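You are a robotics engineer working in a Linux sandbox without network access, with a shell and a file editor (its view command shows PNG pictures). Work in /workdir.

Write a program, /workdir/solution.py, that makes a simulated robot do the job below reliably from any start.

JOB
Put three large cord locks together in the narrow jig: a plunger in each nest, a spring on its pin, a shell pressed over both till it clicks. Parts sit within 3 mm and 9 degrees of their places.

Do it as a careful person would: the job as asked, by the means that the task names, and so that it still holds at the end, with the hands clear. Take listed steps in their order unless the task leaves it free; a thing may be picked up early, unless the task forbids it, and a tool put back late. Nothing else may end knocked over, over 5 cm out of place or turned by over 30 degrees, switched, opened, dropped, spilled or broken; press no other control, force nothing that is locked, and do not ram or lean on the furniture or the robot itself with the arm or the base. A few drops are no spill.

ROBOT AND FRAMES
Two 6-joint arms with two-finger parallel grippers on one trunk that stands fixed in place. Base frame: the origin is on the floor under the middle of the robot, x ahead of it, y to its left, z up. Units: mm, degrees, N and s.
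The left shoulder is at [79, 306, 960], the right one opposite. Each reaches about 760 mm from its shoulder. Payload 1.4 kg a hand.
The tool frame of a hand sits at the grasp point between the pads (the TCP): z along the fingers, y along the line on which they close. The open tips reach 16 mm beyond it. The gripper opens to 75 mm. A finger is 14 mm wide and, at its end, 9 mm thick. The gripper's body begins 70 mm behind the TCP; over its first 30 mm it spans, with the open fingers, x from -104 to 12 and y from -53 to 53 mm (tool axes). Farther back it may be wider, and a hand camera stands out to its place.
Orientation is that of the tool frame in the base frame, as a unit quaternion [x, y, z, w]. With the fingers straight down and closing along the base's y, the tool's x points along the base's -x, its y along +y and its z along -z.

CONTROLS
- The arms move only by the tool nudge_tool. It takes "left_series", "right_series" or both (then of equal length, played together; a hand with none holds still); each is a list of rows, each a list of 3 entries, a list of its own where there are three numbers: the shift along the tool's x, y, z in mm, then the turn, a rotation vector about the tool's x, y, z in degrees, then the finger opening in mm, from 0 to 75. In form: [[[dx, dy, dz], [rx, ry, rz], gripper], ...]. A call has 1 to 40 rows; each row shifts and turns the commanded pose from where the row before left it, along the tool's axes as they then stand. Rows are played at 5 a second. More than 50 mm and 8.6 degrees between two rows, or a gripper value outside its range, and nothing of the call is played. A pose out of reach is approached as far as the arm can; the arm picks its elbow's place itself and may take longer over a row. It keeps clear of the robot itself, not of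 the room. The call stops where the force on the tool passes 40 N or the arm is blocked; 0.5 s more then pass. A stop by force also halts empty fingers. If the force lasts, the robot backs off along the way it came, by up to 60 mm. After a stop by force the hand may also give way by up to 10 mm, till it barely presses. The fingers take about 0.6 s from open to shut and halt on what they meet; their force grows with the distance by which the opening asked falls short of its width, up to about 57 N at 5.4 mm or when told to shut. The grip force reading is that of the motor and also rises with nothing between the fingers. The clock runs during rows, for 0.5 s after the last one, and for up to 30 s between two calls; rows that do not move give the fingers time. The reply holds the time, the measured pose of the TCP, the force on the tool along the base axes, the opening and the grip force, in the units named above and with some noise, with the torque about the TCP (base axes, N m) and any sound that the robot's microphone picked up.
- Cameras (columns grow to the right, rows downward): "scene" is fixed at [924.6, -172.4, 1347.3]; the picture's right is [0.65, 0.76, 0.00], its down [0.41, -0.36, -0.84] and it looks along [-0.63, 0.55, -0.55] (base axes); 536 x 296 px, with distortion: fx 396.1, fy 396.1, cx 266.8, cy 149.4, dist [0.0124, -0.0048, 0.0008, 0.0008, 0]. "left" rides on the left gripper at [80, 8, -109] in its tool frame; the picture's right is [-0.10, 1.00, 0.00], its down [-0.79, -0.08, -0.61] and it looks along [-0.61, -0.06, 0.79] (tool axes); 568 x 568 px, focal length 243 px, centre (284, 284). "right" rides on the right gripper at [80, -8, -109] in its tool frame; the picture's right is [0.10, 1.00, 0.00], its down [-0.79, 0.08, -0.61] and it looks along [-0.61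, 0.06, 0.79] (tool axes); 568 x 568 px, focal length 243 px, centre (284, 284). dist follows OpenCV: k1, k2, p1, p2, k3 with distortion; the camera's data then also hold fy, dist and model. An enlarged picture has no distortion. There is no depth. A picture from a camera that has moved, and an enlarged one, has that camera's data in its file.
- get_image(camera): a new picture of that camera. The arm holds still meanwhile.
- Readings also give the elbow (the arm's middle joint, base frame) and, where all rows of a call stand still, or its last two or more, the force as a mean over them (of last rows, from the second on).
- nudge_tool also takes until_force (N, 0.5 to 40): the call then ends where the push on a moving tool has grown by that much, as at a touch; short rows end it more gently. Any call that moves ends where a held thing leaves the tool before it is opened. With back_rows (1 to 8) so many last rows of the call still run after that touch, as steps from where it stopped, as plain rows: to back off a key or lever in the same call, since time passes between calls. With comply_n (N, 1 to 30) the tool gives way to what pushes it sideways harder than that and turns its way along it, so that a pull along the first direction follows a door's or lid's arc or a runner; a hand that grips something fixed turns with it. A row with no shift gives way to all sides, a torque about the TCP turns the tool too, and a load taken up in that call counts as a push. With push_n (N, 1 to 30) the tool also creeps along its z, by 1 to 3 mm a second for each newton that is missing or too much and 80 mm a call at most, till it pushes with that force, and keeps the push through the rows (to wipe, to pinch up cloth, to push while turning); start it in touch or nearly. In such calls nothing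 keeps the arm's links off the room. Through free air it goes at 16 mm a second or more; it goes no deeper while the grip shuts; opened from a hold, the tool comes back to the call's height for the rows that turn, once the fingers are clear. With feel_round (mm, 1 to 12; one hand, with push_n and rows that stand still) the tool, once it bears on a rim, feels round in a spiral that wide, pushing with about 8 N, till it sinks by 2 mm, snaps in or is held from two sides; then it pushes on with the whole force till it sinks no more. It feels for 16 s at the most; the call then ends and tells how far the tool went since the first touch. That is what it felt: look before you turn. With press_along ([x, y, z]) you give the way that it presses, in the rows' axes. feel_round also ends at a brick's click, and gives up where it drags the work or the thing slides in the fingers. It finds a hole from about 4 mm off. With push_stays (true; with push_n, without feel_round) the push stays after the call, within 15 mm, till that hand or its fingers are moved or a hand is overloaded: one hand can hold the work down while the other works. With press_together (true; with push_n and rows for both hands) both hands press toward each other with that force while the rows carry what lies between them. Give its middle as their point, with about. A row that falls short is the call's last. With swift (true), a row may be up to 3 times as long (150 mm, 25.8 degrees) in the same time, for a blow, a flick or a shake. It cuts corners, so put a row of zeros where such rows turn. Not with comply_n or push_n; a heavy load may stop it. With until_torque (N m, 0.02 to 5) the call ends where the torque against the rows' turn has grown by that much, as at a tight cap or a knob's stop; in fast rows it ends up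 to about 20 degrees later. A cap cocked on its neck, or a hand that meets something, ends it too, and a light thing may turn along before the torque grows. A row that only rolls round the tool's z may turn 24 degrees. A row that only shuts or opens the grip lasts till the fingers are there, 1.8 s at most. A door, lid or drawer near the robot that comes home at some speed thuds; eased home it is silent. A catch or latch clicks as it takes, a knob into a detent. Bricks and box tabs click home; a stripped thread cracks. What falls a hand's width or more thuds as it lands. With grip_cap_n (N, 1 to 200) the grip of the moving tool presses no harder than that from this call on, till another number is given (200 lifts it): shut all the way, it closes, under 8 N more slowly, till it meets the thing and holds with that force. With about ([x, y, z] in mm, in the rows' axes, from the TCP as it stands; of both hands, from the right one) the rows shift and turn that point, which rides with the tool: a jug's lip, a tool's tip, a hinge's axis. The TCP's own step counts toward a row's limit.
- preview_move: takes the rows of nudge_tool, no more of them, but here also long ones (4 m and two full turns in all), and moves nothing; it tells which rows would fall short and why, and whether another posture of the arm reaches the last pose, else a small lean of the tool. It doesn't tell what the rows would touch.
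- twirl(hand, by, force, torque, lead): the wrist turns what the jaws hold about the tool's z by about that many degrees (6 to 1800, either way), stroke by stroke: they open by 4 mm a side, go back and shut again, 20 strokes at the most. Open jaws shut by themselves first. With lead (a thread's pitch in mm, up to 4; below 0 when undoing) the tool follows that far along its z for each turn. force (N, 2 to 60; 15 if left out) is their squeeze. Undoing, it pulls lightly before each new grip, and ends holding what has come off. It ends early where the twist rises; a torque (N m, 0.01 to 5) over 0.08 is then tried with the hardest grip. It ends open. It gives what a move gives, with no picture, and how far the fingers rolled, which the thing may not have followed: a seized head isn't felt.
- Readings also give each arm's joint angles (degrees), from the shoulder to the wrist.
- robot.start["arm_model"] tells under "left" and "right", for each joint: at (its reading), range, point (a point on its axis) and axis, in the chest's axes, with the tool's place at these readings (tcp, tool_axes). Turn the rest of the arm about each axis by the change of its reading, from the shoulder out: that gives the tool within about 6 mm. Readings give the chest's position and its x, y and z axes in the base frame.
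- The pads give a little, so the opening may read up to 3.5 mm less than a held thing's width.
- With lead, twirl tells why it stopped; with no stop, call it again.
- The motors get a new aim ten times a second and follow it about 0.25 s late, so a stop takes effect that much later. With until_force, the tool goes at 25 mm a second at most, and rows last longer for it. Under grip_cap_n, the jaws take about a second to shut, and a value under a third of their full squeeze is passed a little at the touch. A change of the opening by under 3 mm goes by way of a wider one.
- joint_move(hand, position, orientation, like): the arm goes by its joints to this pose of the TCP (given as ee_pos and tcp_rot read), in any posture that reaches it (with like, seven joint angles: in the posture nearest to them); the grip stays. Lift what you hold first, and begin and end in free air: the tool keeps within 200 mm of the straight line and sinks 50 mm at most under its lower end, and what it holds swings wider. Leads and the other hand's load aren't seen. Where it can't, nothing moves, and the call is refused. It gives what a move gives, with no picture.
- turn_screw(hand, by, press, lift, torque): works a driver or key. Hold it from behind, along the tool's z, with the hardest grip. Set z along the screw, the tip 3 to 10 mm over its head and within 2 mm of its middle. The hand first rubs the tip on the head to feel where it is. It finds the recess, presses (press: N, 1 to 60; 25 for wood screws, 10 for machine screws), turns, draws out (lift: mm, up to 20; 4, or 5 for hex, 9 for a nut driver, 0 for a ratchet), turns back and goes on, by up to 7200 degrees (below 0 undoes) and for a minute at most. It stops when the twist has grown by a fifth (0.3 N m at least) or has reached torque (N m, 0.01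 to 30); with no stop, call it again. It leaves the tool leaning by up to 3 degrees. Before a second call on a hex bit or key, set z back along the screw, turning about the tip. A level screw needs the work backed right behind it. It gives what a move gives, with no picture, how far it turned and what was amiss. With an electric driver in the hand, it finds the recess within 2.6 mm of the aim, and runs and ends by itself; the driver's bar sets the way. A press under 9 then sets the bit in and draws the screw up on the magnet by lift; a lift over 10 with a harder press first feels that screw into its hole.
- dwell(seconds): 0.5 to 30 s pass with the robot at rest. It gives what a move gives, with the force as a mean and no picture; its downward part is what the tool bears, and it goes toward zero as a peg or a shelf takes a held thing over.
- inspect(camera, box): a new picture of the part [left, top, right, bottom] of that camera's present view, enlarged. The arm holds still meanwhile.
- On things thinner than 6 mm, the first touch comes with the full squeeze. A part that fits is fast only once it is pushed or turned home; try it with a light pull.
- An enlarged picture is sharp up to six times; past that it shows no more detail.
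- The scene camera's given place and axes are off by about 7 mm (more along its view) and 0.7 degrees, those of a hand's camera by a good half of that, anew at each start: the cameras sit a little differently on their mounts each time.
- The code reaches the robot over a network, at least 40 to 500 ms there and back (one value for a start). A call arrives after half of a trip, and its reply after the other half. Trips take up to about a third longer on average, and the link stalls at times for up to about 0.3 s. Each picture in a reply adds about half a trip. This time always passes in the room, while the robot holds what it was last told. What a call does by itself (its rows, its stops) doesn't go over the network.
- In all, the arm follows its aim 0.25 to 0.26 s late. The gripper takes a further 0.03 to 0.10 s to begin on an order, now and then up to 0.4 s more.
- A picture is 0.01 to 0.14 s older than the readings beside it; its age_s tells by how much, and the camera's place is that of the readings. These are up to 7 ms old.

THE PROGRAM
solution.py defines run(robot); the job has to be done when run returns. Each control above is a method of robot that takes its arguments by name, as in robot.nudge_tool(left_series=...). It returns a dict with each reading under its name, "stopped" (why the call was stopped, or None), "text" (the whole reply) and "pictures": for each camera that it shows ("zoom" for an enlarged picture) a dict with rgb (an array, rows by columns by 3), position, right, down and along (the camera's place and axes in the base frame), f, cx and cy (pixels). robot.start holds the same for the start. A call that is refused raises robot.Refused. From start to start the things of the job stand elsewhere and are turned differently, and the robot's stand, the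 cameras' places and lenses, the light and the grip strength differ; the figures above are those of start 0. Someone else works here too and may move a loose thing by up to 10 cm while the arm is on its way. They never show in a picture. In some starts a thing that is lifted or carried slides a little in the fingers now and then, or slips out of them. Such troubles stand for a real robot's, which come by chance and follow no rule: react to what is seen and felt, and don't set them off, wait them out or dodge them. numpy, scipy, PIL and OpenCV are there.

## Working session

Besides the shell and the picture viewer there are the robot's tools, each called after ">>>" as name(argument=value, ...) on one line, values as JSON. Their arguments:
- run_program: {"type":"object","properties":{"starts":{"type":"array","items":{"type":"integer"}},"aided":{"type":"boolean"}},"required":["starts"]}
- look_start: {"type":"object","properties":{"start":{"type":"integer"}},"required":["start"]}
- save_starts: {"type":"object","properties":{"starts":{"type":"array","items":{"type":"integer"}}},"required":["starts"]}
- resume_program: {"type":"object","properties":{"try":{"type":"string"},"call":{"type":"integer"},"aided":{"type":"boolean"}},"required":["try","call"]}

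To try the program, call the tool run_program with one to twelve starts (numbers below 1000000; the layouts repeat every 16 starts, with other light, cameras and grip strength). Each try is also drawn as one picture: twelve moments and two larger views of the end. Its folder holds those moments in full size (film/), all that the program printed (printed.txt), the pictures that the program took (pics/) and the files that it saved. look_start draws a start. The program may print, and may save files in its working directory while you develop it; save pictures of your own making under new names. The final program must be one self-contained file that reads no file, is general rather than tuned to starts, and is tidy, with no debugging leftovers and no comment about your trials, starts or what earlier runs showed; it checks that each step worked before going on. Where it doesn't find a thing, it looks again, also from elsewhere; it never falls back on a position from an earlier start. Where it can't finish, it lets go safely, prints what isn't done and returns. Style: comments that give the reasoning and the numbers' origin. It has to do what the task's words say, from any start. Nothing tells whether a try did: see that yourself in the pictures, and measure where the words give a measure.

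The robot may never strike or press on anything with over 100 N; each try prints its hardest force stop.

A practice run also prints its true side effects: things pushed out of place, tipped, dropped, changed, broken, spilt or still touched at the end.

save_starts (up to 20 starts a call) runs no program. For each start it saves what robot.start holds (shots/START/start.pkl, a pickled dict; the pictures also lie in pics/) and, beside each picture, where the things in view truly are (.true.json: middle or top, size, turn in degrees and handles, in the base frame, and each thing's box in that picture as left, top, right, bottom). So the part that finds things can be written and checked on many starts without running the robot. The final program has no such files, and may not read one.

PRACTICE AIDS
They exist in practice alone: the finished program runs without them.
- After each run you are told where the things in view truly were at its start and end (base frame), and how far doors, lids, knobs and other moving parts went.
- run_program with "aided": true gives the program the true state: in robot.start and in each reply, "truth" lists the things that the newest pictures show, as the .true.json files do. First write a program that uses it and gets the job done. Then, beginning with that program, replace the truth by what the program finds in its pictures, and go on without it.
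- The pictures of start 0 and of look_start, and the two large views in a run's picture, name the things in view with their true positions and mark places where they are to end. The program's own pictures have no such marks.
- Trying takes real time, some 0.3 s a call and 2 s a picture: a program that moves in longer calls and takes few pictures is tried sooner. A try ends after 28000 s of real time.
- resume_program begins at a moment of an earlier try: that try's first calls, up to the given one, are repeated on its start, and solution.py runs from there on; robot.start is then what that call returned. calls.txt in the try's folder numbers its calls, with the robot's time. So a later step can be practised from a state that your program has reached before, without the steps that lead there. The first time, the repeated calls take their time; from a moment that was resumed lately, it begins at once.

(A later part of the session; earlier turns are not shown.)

```bash
cd /workdir/dev; cat p91_bench.py
```

```text
# ----------------------------------------------------------------------------
# The robot's picture of its work place. All poses are reckoned from the jig's.
# ----------------------------------------------------------------------------
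NESTS = range(3)


def miss(goal, actual, point=(0, 0, 0)):
    """How far a point (mm) and the turn (degrees) are off, in the goal's axes."""
    D = inv(goal) @ actual
    return np.r_[apply(D, point) - point, rotvec(D[:3, :3]) / DEG]


class Bench:
    def __init__(self, robot):
        self.arms = [Arm(robot, hand) for hand in ('left', 'right')]
        self.scene = Camera(robot, 'scene', Node(View(robot.start['pictures']['scene']).read))
        self.furniture = [Node(np.eye(4), block(*b)) for b in (CROSS_BAR, MAST)]
        self.blockers = self.furniture + [n for arm in self.arms for n in (arm.body, arm.limbs)]
        for camera in (self.scene, *(arm.camera for arm in self.arms)):
            camera.blockers = camera.whole.blockers = self.blockers
        self.jig = self.board = self.leaflet = None
        self.parts = []
        self.ghosts = []                      # parts that a closer look did not bear out
        self.unsure = set()                   # nests whose content is in doubt
        self.served = set()                   # the kinds and nests for which a part has been brought
        self.stale = True                     # something loose may lie elsewhere by now

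    def survey(self):
        """Set up the cameras and find the jig, the board and the leaflet."""
        for arm in self.arms:
            arm.calibrate()
            self.turn_aside(arm)
        if not any(self.find_jig(view, span) for view, span in self.overviews()):
            raise Mishap('the jig was not found')
        self.anchor()
        # The leaflet stands somewhere behind the jig, facing it.
        self.leaflet = Node(self.jig.T @ shift(0, 190, 0), LEAFLET)
        found = [Node(self.jig.T, block(*SIDEBOARD)), Node(self.jig.T @ NEXT_LEAFLET, LEAFLET), self.leaflet]
        self.furniture += found
        self.blockers += found
        slide_fit(self.scene.look(), self.leaflet, 90, 24, self.things)
        self.leaflet.reset(self.leaflet.T, None)

    @staticmethod
    def turn_aside(arm, share=1.0):
        """Swing the drawn-in arm outward, or a share of that way: this is safe before the room is known."""
        arm.follow(joint_line(arm.chain, arm.q, PARKED[arm.hand] * [share, 1, 1, 1, 1, 1], 35))

    def overviews(self):
        """Wide pictures, one after the other, each with how many mm a place in it may be off."""
        yield self.scene.look(), 30
        for arm in self.arms:
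            self.turn_aside(arm, -0.2)
            view = arm.look()
            self.turn_aside(arm)
            yield view, 90

    def find_jig(self, overview, span):
        """The brown board stands out best. The jig is about 138 mm behind it."""
        green, brown, _ = colours(overview.rgb)
        for guess in slab_guesses(overview, brown, green, TABLE + BOARD_TOP, (110, 64), 3):
            view, found = self.scene.look(guess[:3, 3] + TABLE * Z, 140 + span), []
            for turn in HALF_TURN:
                board = Node(shift(0, 0, TABLE) @ guess @ pose(turn), BOARD)
                support = slide_fit(view, board, span, 8)
                jig = Node(board.T @ shift(0, 138, 0), JIG_PLAIN)
                found.append((support + slide_fit(view, jig, 1.5 * span, 10, [board]), board, jig))
            support, board, jig = max(found, key=lambda f: f[0])
            if support > 1.3:
                self.board, self.jig = board, jig
                return True
        return False

    def anchor(self):
        """Settle the scene camera, the jig and the board together; from then on they are given."""
        cam, jig, board = self.scene.node, self.jig, self.board
        cam.reset(cam.local, spread(8, 0.8))
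        jig.shape = JIG
        views = [self.scene.look(T[:3, 3], 70) for T in (jig.T, board.T)]
        pairs = [(v, b) for v in views for b in (board, jig)]
        fit(pairs, blurs=(4, 3, 2, 1))
        jig.reset(jig.local, None)
        fit(pairs, blurs=(2, 1))
        for node in (cam, board):
            node.reset(node.local, None)

    def track(self):
        """Follow the board and the leaflet: they stand loose, so they may be moved or pushed."""
        whole, close = self.scene.look(), self.scene.look(self.board.T[:3, 3], 130)
        for view, thing, span, usual in ((whole, self.leaflet, 125, 0.55), (whole, self.board, 125, 0.55),
                                         (close, self.board, 6, 1.0)):
            probe, T = Probe(view, thing, self.things, 4, 4.0), thing.T
            if probe.n > 0.3 * probe.whole and probe.support() < usual:
                if slide_fit(view, thing, span, span / 4, self.things) > max(probe.support() + 0.1, 0.7):
                    self.stale |= norm(gap(thing.T, T)[:3]) > 6
                    T = thing.T
                thing.reset(T, None)

    # --- What is where ------------------------------------------------------
    @property
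    def things(self):
        return [self.jig, self.board, *self.parts]

    def loose(self, kind):
        return [p for p in self.parts if p.kind is kind and p.nest is None]

    def seated(self, kind, nest):
        return next((p for p in self.parts if p.kind is kind and p.nest == nest), None)

    def seat(self, kind, nest):
        """Where a part belongs: the spring and the shell go by the plunger, which has a little play."""
        plunger = None if kind is PLUNGER else self.seated(PLUNGER, nest)
        if plunger:
            return plunger.T @ shift(0, 0, kind.seat - PLUNGER.seat)
        return self.jig.T @ shift((nest - 1) * NEST_PITCH, 0, kind.seat)

    def nests_near(self, point, margin):
        x, y, _ = apply(inv(self.jig.T), point)
        return {n for n in NESTS if max(abs(x - (n - 1) * NEST_PITCH) - MOUTH[0], abs(y) - MOUTH[1]) < margin}

    def levels(self, point, margin, lying=False):
        """The heights of the surfaces that lie within a margin of being under a point."""
        # No part can lie in a holder or a nest, but their narrow walls look like a lying spring.
        if lying and (self.nests_near(point, 4)
                      or any(outside(prism(self.board.T, *h[:2], (0, 99)), point) < 1 for h in BOARD_HOLDERS)):
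            return []
        found, covered = [], False
        for thing, half, top in ((self.board, (110, 64), BOARD_TOP), (self.jig, (105, 26), NEST_FLOOR)):
            beyond = (np.abs(apply(inv(thing.T), point)[:2]) - half).max()
            found += [TABLE + top] * bool(beyond < margin)
            covered |= beyond < -margin
        return found + [TABLE] * (not covered)

    def allowed(self, points):
        """Where on the table a part of this job may lie."""
        return ((outside(prism(self.jig.T, *WORK, (0, 99)), points) < 0)
                & (outside(leaflet_prism(self.leaflet.T, 8), points * [1, 1, 0] + TABLE * Z) > 0))

    def space(self, without=(), nest=None, extra=()):
        """The obstacles. Fingertips may come as close to the parts in `nest` as to the jig."""
        J, B = self.jig.T, self.board.T
        parts = [p for p in self.parts if p not in without and p.parent is None] + list(extra)
        floors = [prism(J, *MAT, (0, 0)), prism(B, (-110, 110), (-64, 64), (0, BOARD_TOP)),
                  prism(J, (-105, 105), (-26, 26), (0, NEST_FLOOR)), prism(J, (-128, 128), (-12, 12), (0, 6))]
        floors += [prism(J @ shift((n - 1) * NEST_PITCH, 0, 0), *np.outer(NEST_HALF, (-1, 1)), (0, NEST_RIM))
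                   for n in NESTS]
        floors += [prism_round(p) for p in parts if nest is not None and p.nest == nest]
        others = [prism_round(p) for p in parts if nest is None or p.nest != nest]
        others += [prism(B, *holder) for holder in BOARD_HOLDERS]
        # What was not measured closely gets a margin.
        others += [leaflet_prism(self.leaflet.T, 12), leaflet_prism(J @ NEXT_LEAFLET, 12), prism(J, *SIDEBOARD, 15),
                   prism(J, *NEXT_PLACE, 5), prism(np.eye(4), *CROSS_BAR, 10)]
        return Space(floors, others)

    def spots(self, step, inset):
        return apply(self.jig.T, grid(*[np.arange(low + inset, high - inset, step) for low, high in WORK], [1.0]))

    def free_spots(self):
        """A dozen places on the mat, well apart, where a part can be set down in the scene camera's sight."""
        spots = self.spots(15, 50)
        room = self.space().gaps(spots)[:, 1:].min(1)
        seen = self.scene.whole.inside(self.scene.whole.project(spots), 12) & ~hidden(
            spots, self.scene.node.T[:3, 3], [self.jig, self.board, *self.furniture])
        merit = np.minimum(room, 90) - 30 * ~seen - 0.05 * np.linalg.norm(spots - self.jig.T[:3, 3], axis=1)
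        spots, merit = spots[room > 33], merit[room > 33]
        return [spots[k] - Z for k in peaks(spots, merit, 70, 12)]

    # --- Getting about ------------------------------------------------------
    def park(self, but=None):
        for arm in self.arms:
            if arm is not but and np.abs(arm.q - PARKED[arm.hand]).max() > 5 * DEG:
                self.drive(arm, PARKED[arm.hand])

    def travel(self, arm, q):
        """Go to joint readings, with the other arm out of the way."""
        self.park(but=arm)
        self.drive(arm, q)

    def drive(self, arm, q):
        # A part may stand anywhere unseen: on the board it is 37 mm high.
        space = Space([], [*self.space().planes, prism(self.jig.T, *MAT, (0, 33))])
        run_up = RUN_UP * np.sign(q[0] - arm.q[0])
        path = route(arm, q - run_up, space, next((p for p in self.parts if p.parent is arm.tool), None))
        if path is None:
            raise Mishap(f'no clear way was found for the {arm.hand} arm')
        arm.follow([*path, q - run_up, q - run_up / 2, q])
        if norm(gap(arm.chain.forward(q), arm.read)[:3]) > 20:
            raise Mishap(f'the {arm.hand} arm did not get there')

    def vantage(self, target, arms, merit):
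        """Bring a hand's camera to where it looks down on a point past its fingers. merit(eye) rates a place."""
        options, space = [], self.space()
        for arm in arms:
            toward = heading(arm.chain.points[0] - target)
            views = grid([230, 290, 370, 470, 580], [28, 40, 52], [-70, -45, -20, 0, 20, 45, 70])
            tools = []
            for far, slant, side in views:
                R = rot(Z * (toward + side * DEG)) @ rot(Y * slant * DEG)
                tool = R @ rot(X * np.pi) @ rot(Y * 12 * DEG)
                tools.append(pose(tool, target + far * R[:, 2] - tool @ arm.given_mount[:3, 3]))
            q, room = arm.chain.inverse(np.array(tools))
            clear = np.minimum(space.hand(np.array(tools), hand_balls(60), 40).min(0), space.links(arm.chain, q))
            for k in np.nonzero((room > 6 * DEG) & (q[:, 2] > 40 * DEG) & (clear > 35))[0]:
                eye = apply(tools[k], arm.given_mount[:3, 3])
                # A place that this arm has looked from before has less to add.
                used = sum(np.abs(q[k] - before).max() < 8 * DEG for before in arm.lookouts)
                options.append((merit(eye) - views[k] @ [1 / 300, 0, 0] - abs(views[k, 2]) / 400 - 0.3 * used
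                                - 0.2 * (not arm.error.places), arm, q[k]))
        if not options:
            raise Mishap('no place was found to look from')
        _, arm, q = max(options, key=lambda o: o[0])
        arm.lookouts.append(q)
        self.travel(arm, q)
        self.fix(arm)
        return arm

    def fix(self, arm):
        """Find the hand's true pose from a whole picture of the jig and the board."""
        # Before the first fix the readings may be 6 degrees off, later under 2.
        wide_deg, tries = (2, 1) if arm.error.places else (7, 3)
        support = register(arm.look(), arm.tool, [self.jig, self.board], wide_deg, self.parts, tries)
        arm.sync()
        return support

    def locate(self, arm, views, seek, bodies=(), others=None):
        """Fit a hand by the jig and the board in its own view and by its fingers in the scene camera's.

        Then fit the bodies in both. Returns the support for each view and body.
        """
        own, scene = views
        sights = [(own, self.jig, seek), (own, self.board, seek), (scene, arm.body, 1.5 * seek)]
        sights += [(view, body, seek) for body in bodies for view in (scene, own)]
        seen = dict(zip((s[:2] for s in sights), observe(sights, others or self.things)))
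        arm.cross_checked = seen[scene, arm.body] and (seen[own, self.jig] or seen[own, self.board])
        return seen

    def introduce(self, arm):
        """An arm does no fine work before its readings have been checked against the jig."""
        for x in (0, 80, -80):
            if not arm.error.places:
                self.vantage(apply(self.jig.T, [x, -70, 0]), [arm], lambda eye: 0.0)
        if not arm.error.places:
            raise Mishap(f'the {arm.hand} hand did not find the jig')

    # --- Taking stock -------------------------------------------------------
    def complete(self):
        return all(sum(p.kind is kind and p.doubt < 5 for p in self.parts) >= len(NESTS) for kind in KINDS)

    def note(self, view, sure):
        """Forget the loose parts that a view shows to be gone, and add those that are new in it.

        The list `sure` gathers the parts that need no second check.
        """
        for part in [p for p in self.parts if p not in sure and (p.nest is None or p.kind is not SPRING)]:
            trial, near = Part(part.kind, part.T, spread(1, 2)), view.frozen().crop(part.T[:3, 3], 30)
            others = [t for t in self.things if t is not part]
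            fit([(near, trial)], others, (3, 2, 1), 3.0)
            share = judge(near, trial, others)[0]
            if share is not None and share > 0.8:
                sure.append(part)
            elif share is not None and share < 0.55:
                if part.nest is None:
                    self.parts.remove(part)
                elif not self.seated(SHELL, part.nest) or part.kind is SHELL:
                    self.unsure.add(part.nest)
        for part in find_parts(view, self.allowed, self.levels, self.parts, [self.jig, self.board]):
            part.doubt += 3 * sum(g.kind is part.kind and norm(g.T[:3, 3] - part.T[:3, 3]) < 6 for g in self.ghosts)
            nests = self.nests_near(part.T[:3, 3], 2)
            self.unsure |= nests
            self.parts += [] if nests else [part]
            sure += [part] if part.doubt < 1.2 else []
        for kind in KINDS:
            ranked = sorted((p for p in self.parts if p.kind is kind), key=lambda p: p.doubt)
            self.parts = [p for p in self.parts if p not in ranked[len(NESTS):] or p.doubt < 1.5]

    def review(self, looks):
        """Find the loose parts with the scene camera and then, while some are missing, with the hands."""
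        self.park()
        self.track()
        spots = self.spots(10, 0)
        spots = spots[self.allowed(spots)]
        spots[:, 2] = [self.levels(s, 0)[0] + 4 for s in spots]

        def shown(view):
            return view.inside(view.project(spots)) & ~view.blocked(spots, self.things)

        seen, sure = shown(self.scene.whole), [p for p in self.parts if p.parent is not None]
        self.note(self.scene.scan(np.r_[spots[seen], spots[seen] + 30 * Z], 3.0), sure)
        self.stale = False
        # A spring is easily missed against the jig and the board, and most parts lie near them.
        nearness = np.exp(-(np.linalg.norm(spots - apply(self.jig.T, [0, -60, 0]), axis=1) / 220) ** 2)
        chance = nearness * np.where(seen, 0.04 + 0.2 * (self.space().gaps(spots)[:, 1:3].min(1) < 20), 1)
        close = np.linalg.norm(spots[:, None] - spots[None, ::3], axis=2) < 100
        for _ in range(looks):
            if self.complete() or self.unsure:
                return
            k = (chance @ close).argmax()
            near = close[:, k]
            arm = self.vantage(spots[::3][k], self.arms, lambda eye: 3 * np.average(
                ~hidden(spots[near], eye, [*self.things, self.leaflet]), weights=chance[near]))
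            if arm.error.places:
                whole = arm.camera.whole
                view = arm.camera.scan(spots[near & whole.inside(whole.project(spots))], 3.2)
                self.note(view, sure)
                chance[shown(view)] *= 0.15
                chance[near] *= 0.4
            self.introduce(arm)

    def examine(self, nest, arm=None):
        """See what a nest holds, and whether that sits right: from where an arm is, or from a good place."""
        middle = self.jig.T @ [(nest - 1) * NEST_PITCH, 0, SPRING.seat, 1]
        middle, before = middle[:3], {kind: self.seated(kind, nest) for kind in KINDS}
        others = [t for t in self.things if t not in before.values()]
        placed = arm is None
        if placed:
            # Heights show best from low down and across the jig.
            arm = self.vantage(middle, self.arms, lambda eye: abs(unit(eye - middle) @ self.jig.T[:3, 1])
                               - 3 * hidden(middle[None], eye, [*others, self.leaflet])[0])
        own, _ = views = arm.look(middle, 45), self.scene.look(middle, 40)
        if not self.locate(arm, views, 2)[own, self.jig]:
            raise Mishap(f'nest {nest + 1} was not seen clearly')
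        found = []
        for kind in (SHELL, PLUNGER):
            seat = self.jig.T @ shift((nest - 1) * NEST_PITCH, 0, kind.seat)
            share, T = seek_in_plane(views, kind, shift(0, 0, 4) @ seat, seat, 8, 24, others)
            if share > 0.66:
                found.append(Part(kind, T, spread(1, 2)))
                self.locate(arm, views, 0, found, others)
                off = miss(seat, found[0].T)
                found[0].clicked = bool(before[kind] and before[kind].clicked)
                # Till it has clicked, the spring holds the shell 1.5 mm higher.
                found[0].home = off[2] < (0.75 if kind is SHELL and not found[0].clicked else 1.4) and norm(off[3:]) < 6
                break
        if found and found[0].kind is SHELL:
            # It hides the other two, which were checked as it came down.
            found += [before[k] for k in (PLUNGER, SPRING) if before[k]]
        elif found and found[0].home and (SPRING, nest) in self.served:
            shows = spring_shows(own, found[0], others)
            if shows is None and not placed:
                return self.examine(nest)
            if shows or shows is None and before[SPRING]:
                found.append(Part(SPRING, found[0].T @ shift(0, 0, SPRING.seat - PLUNGER.seat), None))
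                found[1].home = True
        for part in found:
            part.nest = nest
        self.parts = others[2:] + found
        self.unsure.discard(nest)
        self.stale |= any(part and not self.seated(kind, nest) for kind, part in before.items())
```

```bash
cd /workdir/dev; cat p3_models.py p5_kin.py
```

```text
# ----------------------------------------------------------------------------
# The things. All sizes were measured from enlarged pictures.
# A part's frame: origin in its middle, x along its length, z up as it sits in the jig.
# The jig's and the board's: origin on the table, x along the length.
# ----------------------------------------------------------------------------
TABLE = 740.0
NEST_PITCH, NEST_FLOOR, NEST_RIM, NEST_HALF = 68.5, 16.8, 23.65, (19.7, 7.4)
BOARD_TOP = 9.0
PLUNGER_HALF = np.array([15.33, 3.12, 11.4])
SHELL_HALF = np.array([20.83, 6.48, 14.04])
SPRING_HALF = np.array([2.6, 2.6, 8.4])
NOTCH_FLOOR, PIN_TIP = 3.34, 12.95
MOUTH = 15.8, 3.5
FINGER_TIP = 16.0


def rectangle(a, b, z, x=0.0):
    return [[x - a, -b, z], [x + a, -b, z], [x + a, b, z], [x - a, b, z], [x - a, -b, z]]


def oval(a, b, power, y, count=40):
    t = (np.arange(count) + 0.5) * 2 * np.pi / count
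    r = (np.abs(np.cos(t)) ** power + np.abs(np.sin(t)) ** power) ** (-1 / power)
    return np.c_[a * r * np.cos(t), np.full(count, y), b * r * np.sin(t)]


def hole(x, y, z, radius):
    t = np.linspace(0, 2 * np.pi, 17)
    return np.c_[x + radius * np.cos(t), np.full(17, y), z + radius * np.sin(t)]


def disc(radius, z, count=12, x=0.0, y=0.0):
    t = np.arange(count) * 2 * np.pi / count
    return np.c_[x + radius * np.cos(t), y + radius * np.sin(t), np.full(count, z)]


def slab(a, b, z, bevel):
    """A box whose upper and upright edges are bevelled."""
    return np.r_[box(a - bevel, b, (z[0], z[1] - bevel)), box(a, b - bevel, (z[0], z[1] - bevel)),
                 box(a - bevel, b - bevel, z)]


def jig_shape(detail=True):
    """Without detail it serves for pictures that are too coarse to show the bevels."""
    shape = Shape().solid(slab(105.7, 26.17, (0, NEST_FLOOR), 1.1), crease=30) if detail else Shape().solid(
        box(105.3, 26.0, (0, NEST_FLOOR)))
    # The foot of the bar lies in its own soft shadow, which would pull the fit outward.
    shape.cuts = [([-106, -27, -1], [106, 27, 0.5])]
    for side in (-1, 1):
        shape.solid(box((side * 105.3, side * 127.9), 12.05, (0, 3.0)))
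    (a, b), (a1, b1), (a2, b2), throat = NEST_HALF, (17.0, 4.63), (15.8, 3.41), 22.1
    for x in NEST_PITCH * np.arange(-1, 2):
        shape.solid(box((x - a, x + a), b, (NEST_FLOOR, NEST_RIM)), hides=not detail)
        if detail:
            shape.line(rectangle(a1, b1, NEST_RIM, x), Z).line(rectangle(a2, b2, throat, x), Z)
            for low, high in (((a, (b2, b)), (a, (b1, b))), (((a2, a), b), ((a1, a), b))):
                wall = np.r_[box(*low, (NEST_FLOOR, throat)), box(*high, (NEST_FLOOR, NEST_RIM))]
                for side in (-1, 1):
                    shape.solid(wall * [side, side, 1] + x * X, edges=False)
    return shape


# The board's holders as boxes: for shells, springs and plungers.
BOARD_HOLDERS = [((x - a, x + a), (y - b, y + b), (BOARD_TOP, top)) for x in (-75.4, 0, 75.4)
                 for a, y, b, top in ((14.45, 46.45, 2.9, 31.4), (1.2, 2.0, 1.2, 16.5), (18.8, -43.7, 5.8, 15.0))]


def board_shape():
    shape = Shape().solid(box(110, 64, (1.0, BOARD_TOP)))
    for (x, y, (low, top)), pocket in zip(BOARD_HOLDERS[::3], BOARD_HOLDERS[2::3]):
        inset = np.array([1.5, -1.5])
        shape.solid(np.r_[box(x, y, (low, top - 1.5)), box(x + inset, y + inset, (low, top))], crease=25)
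        shape.solid(box(*pocket))
    return shape


def plunger_shape():
    a, h, b = PLUNGER_HALF
    notch = 3.36
    shape = Shape().solid(np.concatenate([oval(a - inset, b - inset, 5.2, side * y, 48) for side in (-1, 1)
                                          for y, inset in ((h, 0.58), (h - 0.58, 0))]),
                          crease=180, bright=True, hides=False)
    shape.cuts = [([-notch + 0.1, -5, 10], [notch - 0.1, -1.6, 12]), ([-notch + 0.1, 1.6, 10], [notch - 0.1, 5, 12])]
    shape.solid(box(a - 2, h - 0.1, (2 - b, NOTCH_FLOOR)), edges=False)
    for side in (-1, 1):
        shape.solid(np.r_[box((side * notch, side * 10), h - 0.1, (2 - b, b - 0.4)),
                          box((side * notch, side * (a - 1)), h - 0.1, (4 - b, b - 4))], edges=False)
        y = side * h
        shape.line(hole(-8.71, y, 4.24, 3.83), side * Y).line(hole(8.71, y, 4.24, 3.83), side * Y)
        shape.line([[-notch, y, b - 0.5], [-notch, y, NOTCH_FLOOR], [notch, y, NOTCH_FLOOR],
                    [notch, y, b - 0.5]], side * Y)
        shape.line([[side * notch, 0.5 - h, b], [side * notch, h - 0.5, b]], Z)
    return shape.solid(np.r_[disc(1.37, NOTCH_FLOOR), disc(1.37, 10.9), disc(0.58, PIN_TIP)], crease=180)


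def shell_shape():
    a, h, b = SHELL_HALF
    rings = ((h, 2.94), (5.44, 0.94), (3.48, 0))
    shape = Shape().solid(np.concatenate([oval(a - inset, b - inset, 2.63, side * y)
                                          for side in (-1, 1) for y, inset in rings]), crease=180, bright=True)
    for side in (-1, 1):
        y = side * h
        shape.line(hole(-8.73, y, 0, 3.68), side * Y, 0).line(hole(8.73, y, 0, 3.68), side * Y, 0)
        shape.line([[-0.9, y, -3.55], [0.9, y, -3.55], [0.9, y, 2.6], [-0.9, y, 2.6], [-0.9, y, -3.55]],
                   side * Y, 0)
    # The mouth follows the rounded underside.
    x = np.linspace(-MOUTH[0], MOUTH[0], 9)
    lip = np.c_[x, np.full(9, MOUTH[1]), -b * (1 - np.abs(x / a) ** 2.63) ** (1 / 2.63)]
    rim = np.r_[lip, lip[::-1] * [1, -1, 1], lip[:1]]
    for ends in zip(rim, rim[1:]):
        shape.line(ends, np.mean(ends, 0) * [0.035, 0.04, 0] - Z, 0)
    return shape


# A finger's cross-sections in the tool frame, y counted from the pad's face.
FINGER = np.array([[(5.4, 3.7, -50), (7.2, 22.9, -50), (-63.1, 23.2, -50), (-63.8, 4.7, -50)],
                   [(4.0, 0.5, -12.8), (6.8, 7.65, -12.8), (-30.1, 7.8, -12.8), (-29.8, 0.67, -12.8)],
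                   [(5.2, 0, 16), (5.95, 2.76, 16), (-5.0, 2.3, 16), (-5.2, -0.13, 16)]])


def finger_shape(width):
    shape = Shape()
    for side in (-1, 1):
        root, knee, tip = (FINGER + Y * width / 2) * [1, side, 1]
        shape.solid(np.r_[root, knee], crease=180).solid(np.r_[knee, tip], crease=180)
    shape.cuts = [([-200, -200, -200], [200, 200, -25]), ([-200, -200, -13.2], [200, 200, -12.4])]
    return shape


def hand_shape(width):
    """The fingers with the gripper's body behind them, for what they hide."""
    shape = finger_shape(width)
    # Grey on the grey jig, a fit that is one edge off still has two thirds of its points on edges.
    shape.least = 0.7
    for side in (-1, 1):
        shape.solid(box((-70, 8), side * (width / 2 + np.array([0, 27])), (-75, -49)), edges=False)
    return shape.solid(box((-104, 12), 56, (-110, -62)), edges=False).solid(
        box((-80, -8), 36, (-260, -100)), edges=False)


class Coil(Shape):
    """A spring has no outline of its own: it is fitted as a cylinder to the patch of its wires."""

    def probe(self, view, body, *rest):
        # The patch's border is only good to 0.6 mm: both sides must keep pulling.
        return Probe(view.wires(body.T), body, *rest, soft=0.6)


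def leaflet_shape():
    """An A3 sheet that leans back by 30 degrees on a stand."""
    sheet = [[-210, -96.5, 0], [-210, 55, 264], [210, 55, 264], [210, -96.5, 0], [-210, -96.5, 0]]
    return Shape().solid(np.r_[sheet, box(210, 96.5, (0, 0))], edges=False).line(sheet, [0, -0.87, 0.5], 0)


def block(x, y, z):
    return Shape().solid(box(x, y, z), edges=False)


JIG, JIG_PLAIN, BOARD, LEAFLET = jig_shape(), jig_shape(False), board_shape(), leaflet_shape()
# The jig is screwed to the bench, so the bench's own things are given in the jig's frame:
# the mat, the part of it that belongs to this job, the sideboard and the next work place.
MAT = (-700, 280), (-320, 400)
WORK = (-310, 280), (-309, 200)
SIDEBOARD = (290, 800), (-97, 900), (0, 306)
NEXT_PLACE = (-700, -315), (-320, 100), (0, 45)
NEXT_LEAFLET = shift(-487, 192, 0)
# The robot's cross bar and mast, in the base frame.
CROSS_BAR = (-165, 165), (-430, 430), (785, 850)
MAST = (-35, 35), (-35, 35), (850, 1600)


class Kind:
    """A kind of part.

    rests: how it can lie on a level surface: the turn from upright, and the yaws that differ.
    twins: the turns that leave it looking the same.
    grips: the axis that the fingers close along, the point that they aim at, and a cost.
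    bite: how far the fingertips reach beyond that point.
    seat: the height of its middle over the table when it is in its place.
    drop: how far above that place it is let go.
    """

    def __init__(self, name, shape, half, rests, twins, grips, bite, seat, drop=0.0):
        self.name, self.shape, self.half, self.grips = name, shape, half, grips
        self.rests = [(rot(turn * DEG), span * DEG) for turn, span in rests]
        self.twins = np.array([pose(R) for R in twins])
        self.bite, self.seat, self.drop = bite, seat, drop

    def height(self, R):
        """Of its middle over the surface that it rests on."""
        return float(-(self.shape.corners @ R[2]).min())


HALF_TURN = [np.eye(3), rot(Z * np.pi)]
PLUNGER = Kind('plunger', plunger_shape(), PLUNGER_HALF, [(0 * X, 180), (90 * X, 360), (90 * Y, 360)], HALF_TURN,
               [(Y, 5.5 * Z, 0.0), (X, 3 * Z, 1.5)] + [(Y, 7.5 * Z + a * 8 * X, 1.5) for a in (-1, 1)]
               + [(a * Z, b * 8.5 * X, 4.0) for a in (-1, 1) for b in (-1, 1)],
               bite=4.0, seat=NEST_FLOOR + PLUNGER_HALF[2] + 0.6)
SPRING = Kind('spring', Coil().solid(np.r_[disc(2.6, -8.4, 24), disc(2.6, 8.4, 24)], hides=False, crease=180,
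                                     bright=True), SPRING_HALF, [(0 * X, 1), (90 * X, 180)],
              [rot(X * end) @ rot(Z * yaw) for end in (0, np.pi) for yaw in np.arange(0, 360, 10) * DEG],
              [(Y, 4 * Z, 0.0)], bite=3.5, seat=PLUNGER.seat + NOTCH_FLOOR + SPRING_HALF[2], drop=5.0)
SHELL = Kind('shell', shell_shape(), SHELL_HALF, [(0 * X, 180), (90 * X, 360)], HALF_TURN,
             [(Y, 3 * Z, 0.0), (X, 0 * Z, 1.5), (Z, 0 * Z, 2.0), (-Z, 0 * Z, 2.0)],
             bite=6.0, seat=PLUNGER.seat + 9.6)
KINDS = PLUNGER, SPRING, SHELL


# ----------------------------------------------------------------------------
# Arm kinematics.
# ----------------------------------------------------------------------------
JOINTS = [0, 1, 3, 4, 5, 6]                   # the third of the seven readings is no joint


def read_pose(reply, hand):
    return pose(Rotation.from_quat(reply[hand + '_tcp_rot']).as_matrix(), reply[hand + '_ee_pos'])


class Chain:
    """An arm: base turn, three parallel pitch joints, then two wrist joints whose axes meet."""

    def __init__(self, start, hand):
        model = start['arm_model'][hand]
        chest = pose(Rotation.from_matrix(np.array(start['chest axes']).T).as_matrix(),
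                     start['chest position'])
        at = np.array(model['at'])[JOINTS] * DEG
        axes = unit(np.array(model['axis'])[JOINTS]) @ chest[:3, :3].T
        points = apply(chest, np.array(model['point'])[JOINTS])
        self.limits = np.array(model['range'])[JOINTS] * DEG
        # Undo the readings to get the axes at zero.
        undo = np.eye(4)
        self.axes, self.points = np.zeros((6, 3)), np.zeros((6, 3))
        for k in range(6):
            self.axes[k], self.points[k] = undo[:3, :3] @ axes[k], apply(undo, points[k])
            undo = screw(self.axes[k], self.points[k], -at[k]) @ undo
        tool = pose(Rotation.from_matrix(np.array(model['tool_axes']).T).as_matrix(), model['tcp'])
        self.tool = undo @ chest @ tool
        # The wrist's centre, and the arm's plane at zero with (out, up) as its coordinates.
        self.wrist = self.points[4] + self.axes[4] * ((self.points[5] - self.points[4]) @ self.axes[4])
        self.out = unit(np.cross(self.axes[1], Z))
        self.flat = [complex((p - self.points[0]) @ self.out, p[2])
                     for p in (*self.points[1:4], self.wrist)]

    def links(self, q):
        frames = [np.eye(4)]
        for k in range(6):
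            frames.append(frames[-1] @ screw(self.axes[k], self.points[k], q[k]))
        return frames

    def forward(self, q):
        return self.links(q)[6] @ self.tool

    def jacobian(self, q):
        """The tool's shift and turn (base axes) per radian of each joint."""
        frames = self.links(q)
        tcp = (frames[6] @ self.tool)[:3, 3]
        axes = np.array([F[:3, :3] @ a for F, a in zip(frames, self.axes)])
        points = np.array([apply(F, p) for F, p in zip(frames, self.points)])
        return np.c_[np.cross(axes, tcp - points), axes].T

    def skeleton(self, q):
        """Shoulder, elbow, forearm's end and wrist centre for joint angles (..., 6)."""
        pitch = np.cumsum(q[..., 1:4], -1)
        flat = self.flat[0] + np.cumsum(np.diff(self.flat) * np.exp(-1j * pitch), -1)
        flat = np.concatenate([np.full_like(flat[..., :1], self.flat[0]), flat], -1)
        way = heading(self.out) + q[..., :1] * np.sign(self.axes[0, 2])
        return np.stack([self.points[0, 0] + flat.real * np.cos(way),
                         self.points[0, 1] + flat.real * np.sin(way), flat.imag], -1)

    def inverse(self, T):
        """Joint angles (elbow up) for tool poses (..., 4, 4), and their least distance from a limit.

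        That distance is negative out of reach.
        """
        D = np.asarray(T) @ inv(self.tool)
        wrist = D[..., :3, :3] @ self.wrist + D[..., :3, 3]
        dx, dy = wrist[..., 0] - self.points[0, 0], wrist[..., 1] - self.points[0, 1]
        turn = np.angle((dx + 1j * dy) * np.exp(-1j * heading(self.out)))
        c, s = np.cos(turn)[..., None], np.sin(turn)[..., None]
        out = c * self.out + s * np.cross(Z, self.out)
        side = np.cross(Z, out)
        roll_axis = D[..., :3, :3] @ self.axes[5]
        # At zero the roll axis lies along the pitch axis: the fifth angle is the one between them.
        start = self.axes[5] @ self.axes[1]
        q5 = np.arccos(np.clip((roll_axis * side).sum(-1) * np.sign(start), -1, 1))
        bend_axis = unit(np.cross(side * np.sign(start), roll_axis))
        bend0 = complex(self.axes[4] @ self.out, self.axes[4, 2])
        pitch = -np.angle(((bend_axis * out).sum(-1) + 1j * bend_axis[..., 2]) / bend0)
        turned = D[..., :3, :3] @ self.axes[4]
        q6 = np.arctan2((np.cross(bend_axis, turned) * roll_axis).sum(-1), (bend_axis * turned).sum(-1))
        shoulder, elbow, fore, centre = self.flat
        span = np.hypot(dx, dy) + 1j * wrist[..., 2] - (centre - fore) * np.exp(-1j * pitch) - shoulder
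        a, b, d = abs(elbow - shoulder), abs(fore - elbow), np.abs(span)
        cos_bend = (d * d - a * a - b * b) / (2 * a * b)
        bend = np.arccos(np.clip(cos_bend, -1, 1))
        upper = np.angle(span) + np.arctan2(b * np.sin(bend), a + b * np.cos(bend))
        q2 = np.angle(elbow - shoulder) - upper
        q3 = np.angle(fore - elbow) - (upper - bend) - q2
        q = np.stack([turn * np.sign(self.axes[0, 2]), q2, q3, pitch - q2 - q3, q5, q6], -1)
        q = (q + np.pi) % (2 * np.pi) - np.pi
        room = np.minimum(q - self.limits[:, 0], self.limits[:, 1] - q).min(-1)
        return q, np.where(cos_bend > 1, (a + b - d) / a - 0.04, room)
```

```bash
cd /workdir; ls runs/029_start44/film runs/029_start44 | head -40; cd dev; cat lg.sh; ./lg.sh 029_start44 220 | grep -v "^ fix\|^ obs\|^ seek" | awk '{print}' | sed -n '/ 102[0-9] /,$p' | head -5; cat x_exp.py | head -120
```

```text
runs/029_start44:
calls.txt
film
film.png
log.txt
n0027.jpg
n0816.jpg
n1016.jpg
n1269.jpg
pics
printed.txt
rec.pkl
rec.pkl.1
rec.pkl.10
rec.pkl.11
rec.pkl.12
rec.pkl.13
rec.pkl.14
rec.pkl.15
rec.pkl.16
rec.pkl.17
rec.pkl.18
rec.pkl.19
rec.pkl.2
rec.pkl.3
rec.pkl.4
rec.pkl.5
rec.pkl.6
rec.pkl.7
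rec.pkl.8
rec.pkl.9
solution.py
w0035.jpg
w0038.jpg
w0042.jpg
w0045.jpg
w0049.jpg
w0053.jpg
w0056.jpg
w0061.jpg
#!/bin/bash
# usage: lg.sh 019_start0 [width] -> compact log
cat /workdir/runs/$1*/log.txt | sed 's/np.float64//g; s/np.True_/T/g; s/np.False_/F/g; s/\[ */[/g; s/  */ /g; s/-0\. /0 /g; s/-0\.\]/0]/g; s/\([0-9]\)\. /\1 /g; s/\([0-9]\)\.\]/\1]/g; s/ \]/]/g' | cut -c1-${2:-170}
 confirm 1022 spring [208.7 -215 2.6] up [0 1 0] doubt 0.0 nest None home False moved [-0.2 0.5 0]
 grasp right cost 6.1 (seat 1.9) [208.7 -215 2.6] axis [1 0 0] tilt 36 rough False stroke None cpu 0
 at 8.1 miss [0.4 -0.7 0.4 -0.2 -0.1 1.1] side 0.7 F3 n1 
 at 0.0 miss [5.3 0.3 -5.5 0.7 1.5 1.8] side 1.0 F13 n1 
 BLOCKED
def _wrap(owner, name, before=None, after=None):
    g = owner if isinstance(owner, dict) else None
    f = g[name] if g else getattr(owner, name)
    def w(*a, **k):
        ctx = before(*a, **k) if before else None
        t0 = _time.process_time(); r = f(*a, **k)
        if after: after(r, ctx, _time.process_time() - t0, *a, **k)
        return r
    if g: g[name] = w
    else: setattr(owner, name, w)
_J = [None]; _M = {}
def _nm(b):
    B = _J[0].bench
    return b.kind.name[:2] if isinstance(b, Part) else 'jig' if b is B.jig else 'brd' if b is B.board else 'fng'
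def _jig(T):
    return apply(inv(_J[0].bench.jig.T), T[:3, 3]).round(1)
def _part(p):
    return f'{p.kind.name} {_jig(p.T)} up {p.T[2, :3].round(1)} doubt {p.doubt:.1f} nest {p.nest} home {p.home}'
def _obs(r, ctx, t, sights, others=(), **k):
    bodies = list(dict.fromkeys(b for _, b, _ in sights)); views = list(dict.fromkeys(v for v, _, _ in sights))
    arm = _J[0].arm
    print('    obs', _R[0].n, ' '.join(_nm(b) + ('o' if v.size[1] > 400 else 's') + ('-' if x is None else f'{x * 100:.0f}') for (v, b, _), x in zip(sights, r)),
          *[f'| {_nm(b)} {showgap(b.local, b.prior)}' for b in bodies if isinstance(b, Part) and (norm(gap(b.local, b.prior)[:3]) > 0.8 or norm(gap(b.local, b.prior)[3:]) > 2 * DEG)],
          *[f'| tool {showgap(a.tool.T, a.tool.prior)}' for a in _J[0].bench.arms if norm(gap(a.tool.T, a.tool.prior)[:3]) > 1.5])
    if arm is not None and arm.mount.cov is not None and len(views) > 1 and any(not isinstance(b, Part) for b in bodies):
        los = unit(FINGER_TIP * Z - arm.mount.local[:3, 3]); _M.setdefault(arm, arm.mount.prior[:3, 3]); _logf[0].seek(_logf[0].tell() - 1)
        print(f' m{(arm.mount.local[:3, 3] - _M[arm]) @ los:.1f}{(arm.mount.local[:3, :3] @ arm.camera.node.local[:3, 3]) @ los:+.1f}')
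    shot(_R[0].n, sorted(views, key=lambda v: -v.size[1]), bodies)
_wrap(globals(), 'observe', after=_obs)
_wrap(globals(), 'seek_in_plane', after=lambda r, c, t, views, kind, T, frame, *a: print('    seek', kind.name, round(r[0], 2), miss(pose(frame[:3, :3], T[:3, 3]), r[1] @ inv(T) @ pose(frame[:3, :3], T[:3, 3])).round(1), f'cpu {t:.1f}'))
def _spr(r, c, t, view, plunger, others):
    side = unit(np.cross(plunger.T[:3, 2], plunger.T[:3, 3] - view.cam.T[:3, 3])); axis = apply(plunger.T, np.linspace(15.45, 19.64, 9)[:, None] * Z)
    w = view.sample(view.wires(plunger.T).tone[..., 0], view.project(axis + np.array([-1.5, 0, 1.5, -7, -6, 6, 7])[:, None, None] * side)).mean(1) / 100
    print('    spring?', r, w.round(2))
_wrap(globals(), 'spring_shows', after=_spr)
_wrap(globals(), 'best_order', after=lambda r, c, t, b: print('order', [k.name[:2] + str(n) for k, n in r], f'cpu {t:.0f}'))
_wrap(Bench, 'fix', after=lambda r, c, t, s, arm: print('   fix', _R[0].n, arm.hand, round(r, 2)))
_wrap(Bench, 'survey', after=lambda r, c, t, s: print('survey', _R[0].n, s.jig.T[:3, 3].round(), 'board', _jig(s.board.T), 'leaflet', _jig(s.leaflet.T), f'cpu {t:.0f}'))
_wrap(Bench, 'track', lambda s: (s.board.T, s.leaflet.T), lambda r, c, t, s: [print('   MOVED', n, showgap(b.T, T)) for n, b, T in zip(('board', 'leaflet'), (s.board, s.leaflet), c) if not np.allclose(b.T, T)])
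def _note(r, old, t, s, view, sure):
    print('  note', _R[0].n, f'cpu {t:.0f}', 'unsure', s.unsure)
    for p in old:
        if p not in s.parts: print('   gone', _part(p))
    for p in s.parts:
        if p not in old: print('   found', _part(p))
    cv2.imwrite(f'n{_R[0].n:04d}.jpg', draw(view, s.things)[..., ::-1])
_wrap(Bench, 'note', lambda s, v, sure: list(s.parts), _note)
_wrap(Bench, 'review', lambda s, n: print(f'review t={_R[0].t:.0f}'))
_wrap(Bench, 'examine', after=lambda r, c, t, s, nest, arm=None: print('  examine', _R[0].n, nest, [(p.kind.name, p.home, p.clicked, str(miss(s.jig.T @ shift((nest - 1) * NEST_PITCH, 0, p.kind.seat), p.T)[:3].round(1))) for p in s.parts if p.nest == nest]))
def _gr(g, c, t, s, parts, grudge):
    if g is None: return print('  NO GRASP', s.last.min())
    T = g.part.T @ g.grip
    print(f'  grasp {g.arm.hand} cost {g.cost:.1f} (seat {s.last.min():.1f}) {_jig(g.part.T)} axis {g.axis.round(1)} tilt {np.arccos(-T[2, 2]) / DEG:.0f} rough {g.rough} stroke {g.stroke} cpu {t:.0f}')
_wrap(Planner, 'grasp', after=_gr)
_wrap(Planner, 'target', after=lambda r, c, t, s, arm, part, sc: print(f'  target t={_R[0].t:.0f} final {r[1]} {_jig(r[0])} up {r[0][2, :3].round(1)} tilt {np.arccos(-(r[0] @ inv(part.local))[2, 2]) / DEG:.0f} cpu {t:.0f}'))
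_wrap(Job, 'fetch', lambda s, kind, nest: print(f'FETCH {kind.name} {nest} t={_R[0].t:.0f} call {_R[0].n}'))
_wrap(Job, 'confirm', after=lambda r, c, t, s, part: print('  confirm', _R[0].n, _part(r), 'moved', gap(r.T, part.T)[:3].round(1)))
_wrap(Job, 'put_away', lambda s: print('  PUT AWAY'))
_wrap(Arm, 'grip', after=lambda r, c, t, s, o: print('   grip', _R[0].n, round(o, 1), s.width, s.sounds[-1] if s.sounds[-1] != 'None' else ''))
_wrap(Arm, 'bear_down', after=lambda r, c, t, s, a, b: print('   bear', _R[0].n, b, s.force, s.sounds[-1]))
_wrap(Arm, 'slide', after=lambda r, c, t, s, d, p=0: print('   slide', _R[0].n, d.round(1), s.force, s.sounds[-1]))
_ap = Job.approach
def _approach(s, goal, point, axes, stages, leeway, look):
    arm, key = s.arm, stages[:3][-1][0]
    def lk(stage):
        look(stage); h = stages[stage][0]; A = arm.raked(goal(key), point, h - key) if h > key else goal(h); F = pose(axes(), apply(A, point))
        print(f'   at {h:.1f} miss', miss(F, arm.tool.T @ inv(A) @ F).round(1), f'side {arm.aside(A, point):.1f} F{arm.force[2]:.0f} n{_N[0]}', arm.sounds[-1] if arm.sounds[-1] != 'None' else ''); _N[0] = 0
    _N[0] = 0
    r = _ap(s, goal, point, axes, stages, leeway, lk)
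    if not r: print('   BLOCKED')
    return r
Job.approach = _approach
_N = [0]
_wrap(Arm, 'follow', lambda *a, **k: _N.__setitem__(0, _N[0] + 1))
def begin(robot, old=None):
    _R[0] = Rec(robot, old); _J[0] = Job(_R[0]); return _J[0]
```

View /workdir/runs/029_start44/film/07_1537s.png

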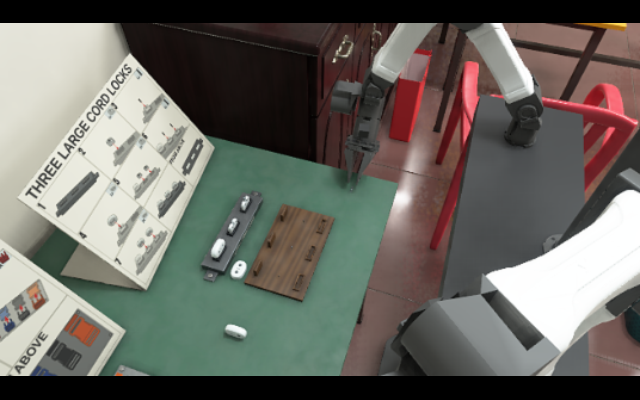

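```bash
cd /workdir/dev; ./lg.sh 029_start44 200 | sed -n '/confirm 1022/,/grip 1[12]/p' | grep -v "^ fix" | head -70; cat ws.py
```

```text
 confirm 1022 spring [208.7 -215 2.6] up [0 1 0] doubt 0.0 nest None home False moved [-0.2 0.5 0]
 grasp right cost 6.1 (seat 1.9) [208.7 -215 2.6] axis [1 0 0] tilt 36 rough False stroke None cpu 0
 obs 1025 jigo- brdo- fngs92 sps93 spo100 m-1.4-0.3
 at 8.1 miss [0.4 -0.7 0.4 -0.2 -0.1 1.1] side 0.7 F3 n1 
 obs 1028 jigo- brdo- fngs90 sps91 spo99 | tool [1.9 -1.9 0.9] [0 0.3 -0.2] m-1.3-0.3
 at 0.0 miss [5.3 0.3 -5.5 0.7 1.5 1.8] side 1.0 F13 n1 
 BLOCKED
 obs 1033 jigo- brdo- fngs91 sps93 spo99 m-1.3-0.3
 at 8.1 miss [0.1 0.4 1 0.1 -0.5 -0.3] side 0.6 F4 n2 
 obs 1036 jigo- brdo- fngs87 sps92 spo100 | tool [1.3 -1.5 0.4] [0 0 -0.2] m-1.4-0.3
 at 0.0 miss [4.5 1.5 -5.2 0.5 0.9 0.4] side 0.4 F13 n1 
 BLOCKED
 obs 1040 jigo- brdo- fngs93 sps97 spo99 m-1.3-0.4
 at 8.1 miss [1 0.8 0.3 -0.1 -0.3 -0.5] side 0.8 F3 n1 
 obs 1043 jigo- brdo- fngs87 sps92 spo100 | tool [1.5 -1.2 0.2] [0 0 -0.1] m-1.4-0.3
 at 0.0 miss [4.5 1 -5 0.1 1.1 0] side 0.6 F11 n1 
 BLOCKED
 obs 1047 jigo- brdo- fngs93 sps97 spo100 m-1.4-0.3
 at 8.1 miss [0.5 0.6 -0.3 -0.4 -0.2 -0.6] side 0.2 F2 n1 
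 obs 1050 jigo- brdo- fngs89 sps96 spo100 m-1.4-0.2
 at 0.0 miss [3.9 1.8 -5 0.1 1.2 0] side -0.1 F12 n1 
 BLOCKED
Setback: the fingers did not get round the spring
FETCH spring 1 t=1574 call 1052
 grasp right cost 10.2 (seat 1.9) [208.3 -215.1 2.6] axis [1 0 0] tilt 36 rough False stroke None cpu 12
 obs 1058 jigo- brdo- fngs93 m-1.3+0.0
 obs 1058 spo100 sps95
 confirm 1058 spring [208.5 -215 2.6] up [0 1 0] doubt 0.0 nest None home False moved [0 -0.2 0]
 grasp right cost 10.1 (seat 1.9) [208.5 -215 2.6] axis [1 0 0] tilt 36 rough False stroke None cpu 0
 obs 1061 jigo- brdo- fngs93 sps97 spo100 m-1.3-0.4
 at 8.1 miss [0 0.2 -0.4 0.2 -0.5 0.1] side -0.3 F3 n1 
 obs 1064 jigo- brdo- fngs88 sps96 spo100 | tool [1.4 -1.6 0.4] [0 0 -0.1] m-1.4-0.3
 at 0.0 miss [3.7 2.4 -5.5 0.4 0.5 -0.2] side -0.6 F12 n1 
 BLOCKED
 obs 1068 jigo- brdo- fngs93 sps98 spo98 m-1.3-0.4
 at 8.1 miss [-1.5 1.4 0.3 -0.2 -0.7 -0.7] side -1.2 F5 n1 
 obs 1071 jigo- brdo- fngs90 sps96 spo100 m-1.3-0.3
 at 8.1 miss [-0.6 0.4 0.8 -0.1 -0.5 -0.8] side -0.1 F6 n1 
 obs 1074 jigo- brdo- fngs89 sps92 spo99 | tool [1.5 -2.2 0.5] [-0.1 0 -0.2] m-1.4-0.3
 at 0.0 miss [3.8 1.3 -5.3 0.4 0.4 -0.3] side -0.2 F14 n1 
 BLOCKED
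 obs 1078 jigo- brdo- fngs89 sps92 spo99 m-1.4-0.3
 at 8.1 miss [-0.1 1.5 1.1 -0.2 -0.8 -1.1] side 0.4 F5 n1 
 obs 1081 jigo- brdo- fngs87 sps96 spo99 | tool [1.5 -1.6 0.3] [-0.1 0 -0.1] m-1.4-0.4
 at 0.0 miss [4.2 2.4 -5.2 0.1 0.4 -0.6] side -0.0 F11 n1 
 BLOCKED
 obs 1085 jigo- brdo- fngs92 sps99 spo97 m-1.3-0.3
 at 8.1 miss [-1.2 1.8 0.1 -0.3 -0.8 -1] side -1.1 F6 n1 
 obs 1088 jigo- brdo- fngs91 sps96 spo99 m-1.4-0.4
 at 8.1 miss [-1.1 0.1 0.5 -0.3 -0.8 -1] side -0.5 F4 n1 
 obs 1091 jigo- brdo- fngs90 sps93 spo100 | tool [1.5 -1.7 0.5] [0 0 -0.2] m-1.4-0.3
 at 0.0 miss [3.5 1.3 -5.8 0.3 0.4 -0.2] side -0.9 F14 n1 
 BLOCKED
Setback: the fingers did not get round the spring
FETCH spring 1 t=1631 call 1093
 grasp right cost 14.0 (seat 1.9) [208.3 -215 2.6] axis [-1 0 0] tilt 52 rough False stroke None cpu 13
 obs 1099 jigo- brdo89 fngs94 m-1.3+0.2
 obs 1099 spo100 sps96
 confirm 1099 spring [207.9 -215.3 3] up [0 1 0] doubt 0.0 nest None home False moved [-0.3 0.4 0.4]
 grasp right cost 13.5 (seat 1.9) [207.9 -215.3 3] axis [-1 0 0] tilt 51 rough False stroke None cpu 0
 obs 1102 jigo- brdo86 fngs90 sps93 spo98 m-1.4+0.0
 at 9.0 miss [0.4 2.1 0.9 -0.4 -0.4 0.3] side 0.8 F2 n1 
 obs 1105 jigo- brdo96 fngs83 sps90 spo99 m-1.4-0.1
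 at 0.0 miss [-2.3 0.4 -0.1 -0.3 -0.8 -0.1] side 1.4 F5 n1 
 BLOCKED
 obs 1109 jigo- brdo82 fngs88 sps99 spo100 m-1.5-0.1
 at 9.0 miss [1.3 2 -0.1 0.2 -0.8 -0.1] side -0.5 F2 n1 
 obs 1112 jigo- brdo94 fngs79 sps95 spo96 m-1.4-0.0
 at 0.0 miss [-1.4 -0.3 -1 0 -1.4 0] side 0.0 F8 n1 
 grip 1113 0 3.7 
import sys,glob,cv2,numpy as np
run=glob.glob(f'/workdir/runs/{sys.argv[1]}*')[0]; fs=sorted(glob.glob(run+'/w*.jpg'))
want=[int(x) for x in sys.argv[2:]]
if len(want)==1 and want[0]<0: fs=fs[want[0]:]
else: fs=[f for f in fs if int(f[-8:-4]) in want]
ims=[cv2.resize(cv2.imread(f),(760,380),interpolation=cv2.INTER_AREA) for f in fs]
if len(ims)%2: ims.append(ims[0]*0)
cv2.imwrite('/workdir/pics/m.png',np.vstack([np.hstack(ims[i:i+2]) for i in range(0,len(ims),2)]))
```

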